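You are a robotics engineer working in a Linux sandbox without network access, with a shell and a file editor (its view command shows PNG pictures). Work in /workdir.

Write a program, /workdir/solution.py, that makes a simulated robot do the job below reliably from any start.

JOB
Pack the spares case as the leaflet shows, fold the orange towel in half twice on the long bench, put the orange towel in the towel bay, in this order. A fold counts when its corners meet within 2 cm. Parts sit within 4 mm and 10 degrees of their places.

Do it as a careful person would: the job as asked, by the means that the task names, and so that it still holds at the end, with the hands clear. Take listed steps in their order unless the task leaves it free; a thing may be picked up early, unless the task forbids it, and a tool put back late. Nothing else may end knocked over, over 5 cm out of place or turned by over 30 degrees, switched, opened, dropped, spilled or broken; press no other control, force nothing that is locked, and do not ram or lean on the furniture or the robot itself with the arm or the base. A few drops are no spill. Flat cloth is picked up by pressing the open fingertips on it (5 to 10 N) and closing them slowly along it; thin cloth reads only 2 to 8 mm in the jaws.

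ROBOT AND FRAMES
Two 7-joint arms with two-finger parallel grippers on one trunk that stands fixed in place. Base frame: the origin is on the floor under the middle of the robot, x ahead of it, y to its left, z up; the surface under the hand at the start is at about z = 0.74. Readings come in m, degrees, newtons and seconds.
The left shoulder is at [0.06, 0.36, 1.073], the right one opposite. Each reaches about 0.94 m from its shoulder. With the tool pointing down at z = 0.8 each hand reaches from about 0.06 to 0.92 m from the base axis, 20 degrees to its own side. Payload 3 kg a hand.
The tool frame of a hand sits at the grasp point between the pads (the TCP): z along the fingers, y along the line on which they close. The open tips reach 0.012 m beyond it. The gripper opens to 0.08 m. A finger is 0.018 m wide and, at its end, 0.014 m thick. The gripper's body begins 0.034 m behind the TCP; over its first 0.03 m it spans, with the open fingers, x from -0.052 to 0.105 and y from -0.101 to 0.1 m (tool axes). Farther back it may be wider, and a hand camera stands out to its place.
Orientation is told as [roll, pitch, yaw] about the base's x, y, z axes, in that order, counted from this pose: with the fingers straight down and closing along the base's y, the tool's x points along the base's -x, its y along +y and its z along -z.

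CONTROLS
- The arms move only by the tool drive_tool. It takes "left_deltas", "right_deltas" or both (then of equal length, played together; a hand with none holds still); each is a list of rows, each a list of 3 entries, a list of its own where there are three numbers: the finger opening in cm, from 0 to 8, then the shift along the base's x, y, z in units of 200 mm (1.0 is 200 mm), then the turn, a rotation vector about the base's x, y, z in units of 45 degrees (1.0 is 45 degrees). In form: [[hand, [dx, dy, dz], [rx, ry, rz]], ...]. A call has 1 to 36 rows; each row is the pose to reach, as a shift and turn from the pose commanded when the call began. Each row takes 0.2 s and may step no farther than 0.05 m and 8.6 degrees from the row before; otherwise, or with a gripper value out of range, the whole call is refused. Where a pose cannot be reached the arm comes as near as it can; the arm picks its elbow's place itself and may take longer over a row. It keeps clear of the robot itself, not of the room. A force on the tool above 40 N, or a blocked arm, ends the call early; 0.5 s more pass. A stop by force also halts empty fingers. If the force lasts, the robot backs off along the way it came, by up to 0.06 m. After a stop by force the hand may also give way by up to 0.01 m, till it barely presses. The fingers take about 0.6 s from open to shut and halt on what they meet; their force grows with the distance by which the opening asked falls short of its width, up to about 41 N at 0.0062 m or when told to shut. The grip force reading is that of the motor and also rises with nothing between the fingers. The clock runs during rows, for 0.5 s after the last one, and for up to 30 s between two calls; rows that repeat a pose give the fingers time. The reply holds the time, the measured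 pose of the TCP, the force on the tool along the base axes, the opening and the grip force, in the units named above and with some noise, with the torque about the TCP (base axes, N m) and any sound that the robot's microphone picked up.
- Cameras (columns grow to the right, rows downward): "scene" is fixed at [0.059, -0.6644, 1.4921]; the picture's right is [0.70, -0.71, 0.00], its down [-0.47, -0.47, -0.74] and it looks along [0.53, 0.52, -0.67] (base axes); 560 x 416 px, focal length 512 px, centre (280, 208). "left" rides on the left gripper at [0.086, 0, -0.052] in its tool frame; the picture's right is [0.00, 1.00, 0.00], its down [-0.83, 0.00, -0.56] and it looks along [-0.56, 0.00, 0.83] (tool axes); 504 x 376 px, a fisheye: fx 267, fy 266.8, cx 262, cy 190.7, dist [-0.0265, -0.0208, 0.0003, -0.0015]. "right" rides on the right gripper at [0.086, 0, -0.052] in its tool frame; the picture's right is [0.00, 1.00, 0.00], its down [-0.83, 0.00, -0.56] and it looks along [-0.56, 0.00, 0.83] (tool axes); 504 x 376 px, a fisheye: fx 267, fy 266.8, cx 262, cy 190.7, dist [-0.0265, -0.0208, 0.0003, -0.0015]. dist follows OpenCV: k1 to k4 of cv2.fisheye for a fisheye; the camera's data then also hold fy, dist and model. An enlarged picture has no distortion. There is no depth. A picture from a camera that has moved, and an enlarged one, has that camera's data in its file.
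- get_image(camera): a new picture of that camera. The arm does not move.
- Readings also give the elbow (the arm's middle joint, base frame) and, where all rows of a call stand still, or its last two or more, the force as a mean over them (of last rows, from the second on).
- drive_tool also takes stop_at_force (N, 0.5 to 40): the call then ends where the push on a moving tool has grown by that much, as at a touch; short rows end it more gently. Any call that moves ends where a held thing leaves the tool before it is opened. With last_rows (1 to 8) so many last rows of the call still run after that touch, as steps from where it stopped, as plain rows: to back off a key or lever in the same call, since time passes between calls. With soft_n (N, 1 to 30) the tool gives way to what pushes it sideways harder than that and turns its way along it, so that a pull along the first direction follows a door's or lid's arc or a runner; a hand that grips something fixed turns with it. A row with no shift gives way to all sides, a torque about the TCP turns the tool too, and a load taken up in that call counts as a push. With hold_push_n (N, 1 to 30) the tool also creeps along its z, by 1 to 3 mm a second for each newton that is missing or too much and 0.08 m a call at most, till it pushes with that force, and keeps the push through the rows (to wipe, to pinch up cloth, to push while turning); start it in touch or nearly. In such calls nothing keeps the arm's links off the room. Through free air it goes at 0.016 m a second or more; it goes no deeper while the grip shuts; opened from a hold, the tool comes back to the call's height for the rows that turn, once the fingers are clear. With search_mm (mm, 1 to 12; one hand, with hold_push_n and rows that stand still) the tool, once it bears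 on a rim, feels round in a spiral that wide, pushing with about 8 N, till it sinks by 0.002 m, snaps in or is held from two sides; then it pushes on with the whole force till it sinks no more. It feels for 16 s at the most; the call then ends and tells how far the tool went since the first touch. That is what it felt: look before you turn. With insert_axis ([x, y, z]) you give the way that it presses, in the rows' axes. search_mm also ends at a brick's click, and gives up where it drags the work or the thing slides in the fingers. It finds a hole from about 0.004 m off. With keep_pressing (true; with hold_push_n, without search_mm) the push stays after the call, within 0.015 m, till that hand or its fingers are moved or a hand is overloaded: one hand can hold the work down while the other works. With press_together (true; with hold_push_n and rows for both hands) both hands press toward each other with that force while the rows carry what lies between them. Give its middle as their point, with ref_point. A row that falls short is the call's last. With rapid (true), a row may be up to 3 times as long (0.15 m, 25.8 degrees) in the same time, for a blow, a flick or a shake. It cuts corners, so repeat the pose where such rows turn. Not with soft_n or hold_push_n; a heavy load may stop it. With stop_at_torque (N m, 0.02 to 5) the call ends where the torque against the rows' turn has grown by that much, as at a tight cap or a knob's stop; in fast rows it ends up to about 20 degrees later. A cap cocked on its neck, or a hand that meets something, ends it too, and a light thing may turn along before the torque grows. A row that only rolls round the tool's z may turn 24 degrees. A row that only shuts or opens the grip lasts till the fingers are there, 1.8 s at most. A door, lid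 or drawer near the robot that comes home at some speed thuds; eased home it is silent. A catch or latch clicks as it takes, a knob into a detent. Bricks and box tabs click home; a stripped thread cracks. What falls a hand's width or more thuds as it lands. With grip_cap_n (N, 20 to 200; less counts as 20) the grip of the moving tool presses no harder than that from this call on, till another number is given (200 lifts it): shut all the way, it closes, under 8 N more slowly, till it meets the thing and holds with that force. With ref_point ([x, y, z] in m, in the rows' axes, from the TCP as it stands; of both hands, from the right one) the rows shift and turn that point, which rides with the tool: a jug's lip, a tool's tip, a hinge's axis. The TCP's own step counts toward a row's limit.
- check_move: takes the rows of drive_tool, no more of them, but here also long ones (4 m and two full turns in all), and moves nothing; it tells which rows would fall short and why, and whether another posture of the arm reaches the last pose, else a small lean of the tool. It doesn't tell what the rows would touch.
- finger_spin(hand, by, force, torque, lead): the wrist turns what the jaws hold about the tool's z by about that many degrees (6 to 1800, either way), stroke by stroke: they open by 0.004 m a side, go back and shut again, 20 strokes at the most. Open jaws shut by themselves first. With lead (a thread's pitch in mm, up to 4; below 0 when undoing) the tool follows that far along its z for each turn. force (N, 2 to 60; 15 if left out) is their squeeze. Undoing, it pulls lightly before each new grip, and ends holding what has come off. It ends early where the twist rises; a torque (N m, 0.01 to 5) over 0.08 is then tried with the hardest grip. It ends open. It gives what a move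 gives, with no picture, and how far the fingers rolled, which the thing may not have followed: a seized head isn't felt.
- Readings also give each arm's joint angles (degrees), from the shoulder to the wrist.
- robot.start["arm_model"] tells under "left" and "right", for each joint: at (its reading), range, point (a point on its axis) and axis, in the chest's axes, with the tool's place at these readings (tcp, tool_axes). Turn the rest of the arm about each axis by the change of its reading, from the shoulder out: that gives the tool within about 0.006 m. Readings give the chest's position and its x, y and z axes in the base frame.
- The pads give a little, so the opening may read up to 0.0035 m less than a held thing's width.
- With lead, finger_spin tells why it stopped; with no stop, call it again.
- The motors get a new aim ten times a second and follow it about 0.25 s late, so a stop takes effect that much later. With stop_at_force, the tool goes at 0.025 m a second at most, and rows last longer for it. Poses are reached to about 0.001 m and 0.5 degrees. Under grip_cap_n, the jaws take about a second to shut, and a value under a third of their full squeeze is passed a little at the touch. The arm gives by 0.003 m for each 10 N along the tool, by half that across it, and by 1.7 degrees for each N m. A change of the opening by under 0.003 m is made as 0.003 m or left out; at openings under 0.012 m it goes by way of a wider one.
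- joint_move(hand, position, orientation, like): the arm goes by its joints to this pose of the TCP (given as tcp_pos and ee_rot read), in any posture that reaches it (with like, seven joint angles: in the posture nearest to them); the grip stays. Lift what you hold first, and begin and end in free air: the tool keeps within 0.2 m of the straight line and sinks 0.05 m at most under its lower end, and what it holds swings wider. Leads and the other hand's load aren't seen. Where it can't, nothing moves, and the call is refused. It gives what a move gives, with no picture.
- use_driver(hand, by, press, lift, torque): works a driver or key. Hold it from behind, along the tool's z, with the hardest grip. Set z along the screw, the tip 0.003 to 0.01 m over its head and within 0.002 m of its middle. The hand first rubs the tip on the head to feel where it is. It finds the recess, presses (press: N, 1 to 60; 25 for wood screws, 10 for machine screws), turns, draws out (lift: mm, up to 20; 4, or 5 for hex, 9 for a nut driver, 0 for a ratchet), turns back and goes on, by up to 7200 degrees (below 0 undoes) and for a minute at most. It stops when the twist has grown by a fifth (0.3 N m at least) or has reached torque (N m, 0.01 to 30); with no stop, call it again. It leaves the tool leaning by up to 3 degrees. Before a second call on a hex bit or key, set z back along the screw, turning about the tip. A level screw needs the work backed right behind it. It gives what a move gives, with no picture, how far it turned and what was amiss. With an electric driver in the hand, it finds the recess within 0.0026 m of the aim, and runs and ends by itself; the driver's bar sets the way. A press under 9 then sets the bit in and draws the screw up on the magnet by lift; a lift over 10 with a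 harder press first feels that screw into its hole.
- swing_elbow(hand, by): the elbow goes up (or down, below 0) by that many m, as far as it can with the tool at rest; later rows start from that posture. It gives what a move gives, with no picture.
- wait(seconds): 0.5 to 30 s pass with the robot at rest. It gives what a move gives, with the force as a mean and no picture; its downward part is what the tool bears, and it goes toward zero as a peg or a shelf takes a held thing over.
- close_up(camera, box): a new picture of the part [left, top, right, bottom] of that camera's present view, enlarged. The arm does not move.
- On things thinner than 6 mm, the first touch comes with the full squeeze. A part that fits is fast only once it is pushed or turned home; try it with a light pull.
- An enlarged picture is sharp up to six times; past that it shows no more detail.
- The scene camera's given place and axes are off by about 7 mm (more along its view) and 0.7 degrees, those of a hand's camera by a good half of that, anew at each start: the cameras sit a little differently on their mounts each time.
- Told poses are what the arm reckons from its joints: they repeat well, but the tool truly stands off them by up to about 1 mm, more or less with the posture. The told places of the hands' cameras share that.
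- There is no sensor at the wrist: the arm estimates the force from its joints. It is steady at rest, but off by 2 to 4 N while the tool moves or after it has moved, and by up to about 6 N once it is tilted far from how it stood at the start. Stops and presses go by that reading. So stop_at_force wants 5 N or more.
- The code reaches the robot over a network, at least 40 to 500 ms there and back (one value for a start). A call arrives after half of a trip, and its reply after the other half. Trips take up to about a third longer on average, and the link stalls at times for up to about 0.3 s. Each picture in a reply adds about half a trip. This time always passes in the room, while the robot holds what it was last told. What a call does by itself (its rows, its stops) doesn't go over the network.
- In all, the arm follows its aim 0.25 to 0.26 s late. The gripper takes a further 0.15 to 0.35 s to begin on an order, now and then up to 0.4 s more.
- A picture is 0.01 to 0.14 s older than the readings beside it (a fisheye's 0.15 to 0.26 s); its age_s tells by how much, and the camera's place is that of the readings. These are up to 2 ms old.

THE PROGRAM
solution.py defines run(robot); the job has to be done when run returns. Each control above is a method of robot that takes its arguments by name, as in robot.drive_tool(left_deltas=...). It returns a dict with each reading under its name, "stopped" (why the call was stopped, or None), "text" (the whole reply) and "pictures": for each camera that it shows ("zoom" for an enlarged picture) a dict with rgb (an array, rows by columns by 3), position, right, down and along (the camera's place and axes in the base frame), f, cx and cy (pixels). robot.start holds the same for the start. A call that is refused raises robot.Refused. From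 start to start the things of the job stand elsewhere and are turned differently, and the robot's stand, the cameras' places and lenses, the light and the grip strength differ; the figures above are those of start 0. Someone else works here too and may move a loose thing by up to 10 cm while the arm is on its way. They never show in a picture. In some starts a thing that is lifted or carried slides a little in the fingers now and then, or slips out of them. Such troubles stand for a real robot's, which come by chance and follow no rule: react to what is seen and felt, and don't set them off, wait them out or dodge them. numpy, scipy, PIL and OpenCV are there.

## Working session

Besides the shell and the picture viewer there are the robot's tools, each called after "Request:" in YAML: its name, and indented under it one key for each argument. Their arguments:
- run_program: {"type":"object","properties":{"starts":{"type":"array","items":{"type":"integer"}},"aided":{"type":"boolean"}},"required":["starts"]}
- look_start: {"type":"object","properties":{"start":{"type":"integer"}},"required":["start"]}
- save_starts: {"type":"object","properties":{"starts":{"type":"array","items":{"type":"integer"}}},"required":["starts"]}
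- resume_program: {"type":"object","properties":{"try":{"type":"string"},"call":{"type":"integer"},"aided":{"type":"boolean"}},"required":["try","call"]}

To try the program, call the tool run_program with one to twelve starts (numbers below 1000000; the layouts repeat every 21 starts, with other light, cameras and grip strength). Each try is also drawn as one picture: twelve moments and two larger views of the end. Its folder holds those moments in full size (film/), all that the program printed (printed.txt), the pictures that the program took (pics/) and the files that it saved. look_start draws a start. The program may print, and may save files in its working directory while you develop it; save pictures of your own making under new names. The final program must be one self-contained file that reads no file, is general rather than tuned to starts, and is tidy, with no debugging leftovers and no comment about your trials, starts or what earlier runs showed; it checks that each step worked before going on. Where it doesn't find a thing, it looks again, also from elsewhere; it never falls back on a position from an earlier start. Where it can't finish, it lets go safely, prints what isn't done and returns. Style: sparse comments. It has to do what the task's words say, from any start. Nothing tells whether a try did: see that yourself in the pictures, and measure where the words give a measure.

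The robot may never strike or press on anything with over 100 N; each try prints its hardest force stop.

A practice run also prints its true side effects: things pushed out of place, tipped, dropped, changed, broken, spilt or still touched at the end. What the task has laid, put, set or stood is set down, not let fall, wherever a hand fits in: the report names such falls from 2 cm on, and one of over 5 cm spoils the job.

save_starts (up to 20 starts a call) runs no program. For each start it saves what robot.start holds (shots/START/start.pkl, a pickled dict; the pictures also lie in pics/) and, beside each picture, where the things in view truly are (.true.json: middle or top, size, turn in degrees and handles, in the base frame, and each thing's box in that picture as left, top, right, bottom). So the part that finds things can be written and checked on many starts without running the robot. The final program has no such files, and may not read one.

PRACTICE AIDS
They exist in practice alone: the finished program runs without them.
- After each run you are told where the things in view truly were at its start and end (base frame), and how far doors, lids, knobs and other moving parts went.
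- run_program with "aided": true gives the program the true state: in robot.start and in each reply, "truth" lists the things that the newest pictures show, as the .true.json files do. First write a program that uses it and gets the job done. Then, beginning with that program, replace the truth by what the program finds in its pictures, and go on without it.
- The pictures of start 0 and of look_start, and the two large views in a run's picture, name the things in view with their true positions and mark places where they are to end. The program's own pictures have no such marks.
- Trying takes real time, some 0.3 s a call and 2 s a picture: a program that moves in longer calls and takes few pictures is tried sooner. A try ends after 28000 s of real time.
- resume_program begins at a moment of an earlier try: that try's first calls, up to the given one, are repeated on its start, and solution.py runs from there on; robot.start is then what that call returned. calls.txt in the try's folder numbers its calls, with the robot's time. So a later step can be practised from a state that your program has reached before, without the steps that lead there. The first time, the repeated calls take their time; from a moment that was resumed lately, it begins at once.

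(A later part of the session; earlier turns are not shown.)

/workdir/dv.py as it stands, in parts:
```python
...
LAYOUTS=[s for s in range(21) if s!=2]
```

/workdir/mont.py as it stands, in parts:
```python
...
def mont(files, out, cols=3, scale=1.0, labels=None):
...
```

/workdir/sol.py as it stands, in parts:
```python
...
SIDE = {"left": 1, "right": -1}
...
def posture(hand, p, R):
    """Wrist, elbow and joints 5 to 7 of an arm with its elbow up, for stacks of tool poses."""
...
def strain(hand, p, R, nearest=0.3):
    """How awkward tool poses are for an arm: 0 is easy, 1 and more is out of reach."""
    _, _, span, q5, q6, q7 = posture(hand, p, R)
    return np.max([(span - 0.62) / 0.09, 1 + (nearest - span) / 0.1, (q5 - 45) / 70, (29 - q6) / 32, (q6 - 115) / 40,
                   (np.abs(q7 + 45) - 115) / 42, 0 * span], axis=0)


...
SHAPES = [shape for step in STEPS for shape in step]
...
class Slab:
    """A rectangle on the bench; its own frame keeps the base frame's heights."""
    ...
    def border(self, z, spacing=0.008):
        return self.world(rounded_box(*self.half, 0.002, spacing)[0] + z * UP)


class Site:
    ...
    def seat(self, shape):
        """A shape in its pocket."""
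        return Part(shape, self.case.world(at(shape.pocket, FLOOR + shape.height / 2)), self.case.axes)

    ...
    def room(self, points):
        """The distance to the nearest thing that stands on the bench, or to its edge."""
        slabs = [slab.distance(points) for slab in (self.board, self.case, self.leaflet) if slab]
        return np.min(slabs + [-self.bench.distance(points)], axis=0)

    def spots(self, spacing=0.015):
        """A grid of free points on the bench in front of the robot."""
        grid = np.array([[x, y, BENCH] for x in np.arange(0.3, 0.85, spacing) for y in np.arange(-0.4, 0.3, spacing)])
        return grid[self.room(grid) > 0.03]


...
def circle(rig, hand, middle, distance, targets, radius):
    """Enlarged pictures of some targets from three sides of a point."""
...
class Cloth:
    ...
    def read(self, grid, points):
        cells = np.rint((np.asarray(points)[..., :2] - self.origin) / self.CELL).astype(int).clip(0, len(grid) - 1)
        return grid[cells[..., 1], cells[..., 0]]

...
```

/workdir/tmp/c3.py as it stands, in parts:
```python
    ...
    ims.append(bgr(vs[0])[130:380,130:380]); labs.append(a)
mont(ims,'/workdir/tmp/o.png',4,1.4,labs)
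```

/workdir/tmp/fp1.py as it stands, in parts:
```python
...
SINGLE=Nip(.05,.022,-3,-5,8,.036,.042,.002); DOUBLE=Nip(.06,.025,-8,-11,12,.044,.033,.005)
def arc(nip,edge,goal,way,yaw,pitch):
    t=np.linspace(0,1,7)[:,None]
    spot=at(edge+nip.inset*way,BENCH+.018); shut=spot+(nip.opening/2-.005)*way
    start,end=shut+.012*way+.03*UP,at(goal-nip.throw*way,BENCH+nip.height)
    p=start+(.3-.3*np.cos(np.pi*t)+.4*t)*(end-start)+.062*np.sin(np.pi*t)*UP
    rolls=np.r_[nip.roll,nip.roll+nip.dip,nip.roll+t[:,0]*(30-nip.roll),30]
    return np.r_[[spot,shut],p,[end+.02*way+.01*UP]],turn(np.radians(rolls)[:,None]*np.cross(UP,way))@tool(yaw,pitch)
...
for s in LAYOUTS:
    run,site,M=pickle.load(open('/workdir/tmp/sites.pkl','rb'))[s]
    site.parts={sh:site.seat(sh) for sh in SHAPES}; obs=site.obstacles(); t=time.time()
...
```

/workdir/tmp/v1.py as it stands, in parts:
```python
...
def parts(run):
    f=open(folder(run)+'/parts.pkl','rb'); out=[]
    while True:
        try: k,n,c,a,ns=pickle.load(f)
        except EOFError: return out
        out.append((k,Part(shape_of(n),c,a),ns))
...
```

```bash
cd /workdir && sed -n 1,12p runs/067_start9/drive.txt | sed -e "s/\[[-0-9., ]*\], [0-9.]*, [0-9.]*, \[/ J[/g" | cut -c1-330; python3 - <<'EOF'
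import sys; sys.path.insert(0,'/workdir')
src=open('/workdir/tmp/fp1.py').read().split('for s in LAYOUTS')[0]; exec(src)
np.set_printoptions(precision=2,suppress=True,linewidth=200)
for way,e,g in ((-1,.74,.47),(-1,.68,.405),(1,.40,.675)):
  for h,y in (('left',.11),('right',-.10)):
   for pt in (0,-12):
    p,R=arc(SINGLE,np.array([e,y,0]),np.array([g,y,0]),np.array([way,0,0.]),-90*SIDE[h],pt)
    _,_,span,q5,q6,q7=posture(h,p,R); k=[0,1,2,5,8,9]
    print(way,e,h,pt,'span',span[k],'q5',q5[k].round(),'q6',q6[k].round(),'q7',q7[k].round(),strain(h,p,R).max().round(2))
EOF
python3 - <<'EOF'
import pickle,glob
s=pickle.load(open(sorted(glob.glob('/workdir/shots/*/start.pkl'))[0],'rb'))
print([j['range'] for j in s['arm_model']['left']['joints']] if 'joints' in s['arm_model']['left'] else s['arm_model']['left'])
EOF
```

```text
6 262.2 592 [('l', 16, [0.7153, 0.1854, 0.9201], [-3.4, 0.2, -88.9],  J[32.5, 35.5, -21.5, 92.2, 15.3, 58.6, -83.0]), ('r', 16, [0.7158, -0.1716, 0.92], [2.9, 0.0, 91.3],  J[25.8, 34.6, -12.0, 91.8, 8.9, 57.4, -80.5])] {}  
9 269.2 601 [('l', 8, [0.7154, 0.1154, 0.7706], [-3.1, -0.1, -88.9],  J[15.1, 51.8, 6.3, 85.2, -5.3, 46.2, -66.0]), ('r', 8, [0.7164, -0.1031, 0.7699], [2.9, 0.1, 90.8],  J[18.6, 52.6, 3.3, 83.5, -2.3, 46.8, -68.5])] {}  
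10 275.0 626 [('l', 18, [0.6932, 0.1137, 0.754], [-7.1, 0.0, -89.2],  J[14.6, 52.3, 7.4, 86.5, -4.6, 48.2, -66.4]), ('r', 18, [0.6941, -0.1026, 0.7559], [7.7, -0.2, 91.1],  J[17.6, 53.0, 4.8, 84.4, -1.5, 49.9, -69.3])] {'hold_push_n': 8}  
11 276.4 633 [('l', 3, [0.6778, 0.113, 0.7791], [-3.8, 0.1, -88.7],  J[15.3, 45.8, 7.0, 95.1, -5.5, 43.0, -64.2]), ('r', 3, [0.6792, -0.1027, 0.7791], [3.6, 0.2, 91.1],  J[18.7, 46.3, 4.1, 93.9, -2.8, 43.4, -67.3])] {}  
13 279.5 650 [('l', 7, [0.5162, 0.1024, 0.776], [30.1, 0.1, -88.9],  J[78.0, 43.7, -48.7, 139.9, -34.1, -18.1, -9.2]), ('r', 7, [0.5202, -0.1105, 0.776], [-30.0, -0.2, 90.8],  J[73.3, 41.5, -43.4, 141.6, -22.4, -19.5, -24.4])] {}  
16 282.4 665 [('l', 7, [0.4982, 0.1017, 0.7864], [29.9, 0.1, -88.8],  J[82.0, 41.3, -50.9, 143.3, -33.5, -17.6, -9.4]), ('r', 7, [0.5021, -0.1103, 0.7866], [-30.2, 0.0, 91.2],  J[78.0, 39.5, -46.2, 145.3, -21.1, -19.8, -24.9])] {}  
17 284.0 671 [('l', 4, [0.4985, 0.1012, 0.8571], [30.0, -0.1, -89.0],  J[88.4, 26.5, -59.1, 146.8, -37.1, -7.7, -13.9]), ('r', 4, [0.5015, -0.1107, 0.8565], [-30.1, 0.0, 91.2],  J[87.0, 26.1, -56.6, 149.2, -22.9, -10.3, -29.7])] {}  
20 288.6 678 [('l', 13, [0.3992, 0.6303, 1.0499], [-0.2, -0.2, -0.3],  J[98.6, 23.9, -139.5, 140.9, 18.3, 59.0, -53.3])] {}  
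22 298.1 692 [('r', 18, [0.5304, 0.122, 0.7701], [-7.7, 0.1, 0.8],  J[75.6, 56.3, -35.0, 88.9, 31.1, 51.4, 29.9])] {}  
23 303.3 712 [('r', 18, [0.5306, 0.1015, 0.757], [-18.4, -0.2, 1.4],  J[77.1, 60.8, -37.8, 84.8, 24.2, 58.8, 34.6])] {'hold_push_n': 12}  
24 304.9 720 [('r', 4, [0.5313, 0.0831, 0.7813], [-8.8, 0.2, 1.1],  J[75.9, 51.6, -35.8, 96.5, 29.3, 49.2, 27.4])] {}  
26 307.4 733 [('r', 7, [0.5293, -0.093, 0.7844], [30.1, 0.2, 1.1],  J[45.2, 30.4, -18.2, 126.7, 79.5, 35.8, -42.4])] {}  
-1 0.74 left 0 span [0.63 0.63 0.6  0.47 0.45 0.44] q5 [  2.   4.   2.  18. 113. 113.] q6 [46. 51. 44. 18. 13. 14.] q7 [-71. -72. -70. -49.  46.  47.] 0.98
-1 0.74 left -12 span [0.62 0.62 0.59 0.46 0.48 0.46] q5 [ 19.  20.  20.  26. 161. 159.] q6 [41. 46. 39. 11.  6.  7.] q7 [-85. -85. -85. -90.  94.  93.] 1.66
-1 0.74 right 0 span [0.64 0.64 0.6  0.47 0.46 0.44] q5 [  2.   4.   2.  19. 111. 111.] q6 [46. 51. 44. 18. 14. 14.] q7 [-70. -71. -69. -48.  45.  46.] 0.94
-1 0.74 right -12 span [0.63 0.62 0.59 0.46 0.49 0.47] q5 [ 19.  20.  20.  25. 158. 156.] q6 [42. 46. 39. 11.  6.  7.] q7 [-84. -84. -84. -87.  91.  90.] 1.61
-1 0.68 left 0 span [0.58 0.58 0.55 0.42 0.41 0.39] q5 [  2.   5.   2.  25. 119. 117.] q6 [38. 43. 37. 14. 17. 17.] q7 [-69. -71. -68. -40.  56.  56.] 1.05
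-1 0.68 left -12 span [0.57 0.57 0.54 0.41 0.43 0.41] q5 [ 23.  23.  24.  34. 159. 157.] q6 [34. 39. 32.  6. 12. 12.] q7 [-87. -87. -87. -94.  96.  95.] 1.63
-1 0.68 right 0 span [0.58 0.58 0.55 0.42 0.41 0.39] q5 [  2.   5.   2.  25. 116. 115.] q6 [38. 43. 37. 15. 17. 17.] q7 [-68. -70. -67. -39.  55.  55.] 1.02
-1 0.68 right -12 span [0.57 0.57 0.54 0.41 0.43 0.41] q5 [ 23.  23.  23.  32. 156. 154.] q6 [34. 39. 32.  6. 12. 12.] q7 [-86. -86. -86. -91.  94.  93.] 1.6
1 0.4 left 0 span [0.36 0.38 0.38 0.5  0.65 0.67] q5 [14. 45.  7.  8. 10. 10.] q6 [ 7.  5. 13. 49. 77. 81.] q7 [-43. -18. -51. -70. -74. -74.] 0.74
1 0.4 left -12 span [0.39 0.42 0.38 0.49 0.63 0.65] q5 [74. 77. 52. 24. 22. 21.] q6 [ 7.  4. 10. 44. 72. 75.] q7 [-121. -125. -104.  -83.  -81.  -79.] 0.78
1 0.4 right 0 span [0.37 0.39 0.38 0.51 0.65 0.67] q5 [13. 43.  7.  8. 11. 10.] q6 [ 7.  6. 13. 49. 77. 81.] q7 [-43. -19. -50. -69. -73. -73.] 0.73
1 0.4 right -12 span [0.39 0.43 0.39 0.49 0.64 0.65] q5 [72. 73. 51. 24. 22. 21.] q6 [ 7.  4. 10. 44. 72. 75.] q7 [-118. -120. -102.  -83.  -80.  -79.] 0.77
{'at': [13.06, 18.13, 5.44, 96.91, -1.78, 65.16, 18.88], 'range': [[-164.0, 164.0], [-99.0, 99.0], [-164.0, 164.0], [6.0, 174.0], [-164.0, 164.0], [-33.0, 179.0], [-209.0, 119.0]], 'point': [[0.06, 0.36, 0.0], [0.06, 0.36, 0.0], [0.1558, 0.3378, 0.3003], [0.2301, 0.3125, 0.2748], [0.593, 0.1903, 0.1875], [0.593, 0.1903, 0.1875], [0.6759, 0.1616, 0.0803]], 'axis': [[0.0, 0.0, -1.0], [0.226, 0.9741, 0.0], [-0.3031, 0.0703, -0.9504], [0.3127, 0.9494, -0.0295], [-0.8572, 0.2954, 0.4219], [0.3253, 0.9456, -0.0013], [0.0024, 0.0005, 1.0]], 'slides': [False, False, False, False, False, False, False], 'tcp': [0.6757, 0.1616, -0.0197], 'tool_axes': [[-1.0, 0.0017, 0.0024], [0.0017, 1.0, -0.0005], [-0.0024, -0.0005, -1.0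]]}
```

```bash
cd /workdir && cat > tmp/fp2.py <<'EOF'
src=open('/workdir/tmp/fp1.py').read().split('for s in LAYOUTS')[0]; exec(src)
ims=[]
for s in LAYOUTS:
    run,site,M=pickle.load(open('/workdir/tmp/sites.pkl','rb'))[s]
    im=np.full((300,330,3),255,np.uint8); px=lambda P: np.int32(np.c_[(.45-P[:,1])*300,(1.1-P[:,0])*300])
    site.parts={sh:site.seat(sh) for sh in SHAPES}
    for sl,c in ((site.bench,(0,0,0)),(site.board,(150,150,150)),(site.case,(0,200,230)),(site.leaflet,(200,0,0))):
        if sl: cv2.polylines(im,[px(sl.border(0))],True,c,1)
    for p in site.parts.values(): cv2.circle(im,tuple(px(p.centre[None])[0].tolist()),3,(0,0,200),-1)
    for x in (.4,.7): cv2.line(im,(0,int((1.1-x)*300)),(330,int((1.1-x)*300)),(0,220,0),1)
    cv2.line(im,(135,0),(135,300),(0,220,0),1)
    bord=Slab([0,0],site.bench.yaw,(.1375,.1375)).border(0,.03)
    G=site.spots(.01); room=site.room(G[:,None]+bord).min(1)-(np.abs(G[:,0]-.55)>.07); g=G[room.argmax()]
    cv2.polylines(im,[px(bord+g)],True,(0,120,255),2); cv2.putText(im,'%d %.3f'%(s,room.max()),(3,295),0,.5,(0,0,0),1); ims.append(im)
mont(ims,'/workdir/tmp/o.png',5)
EOF
python3 tmp/fp2.py
```

```text
(no output)
```

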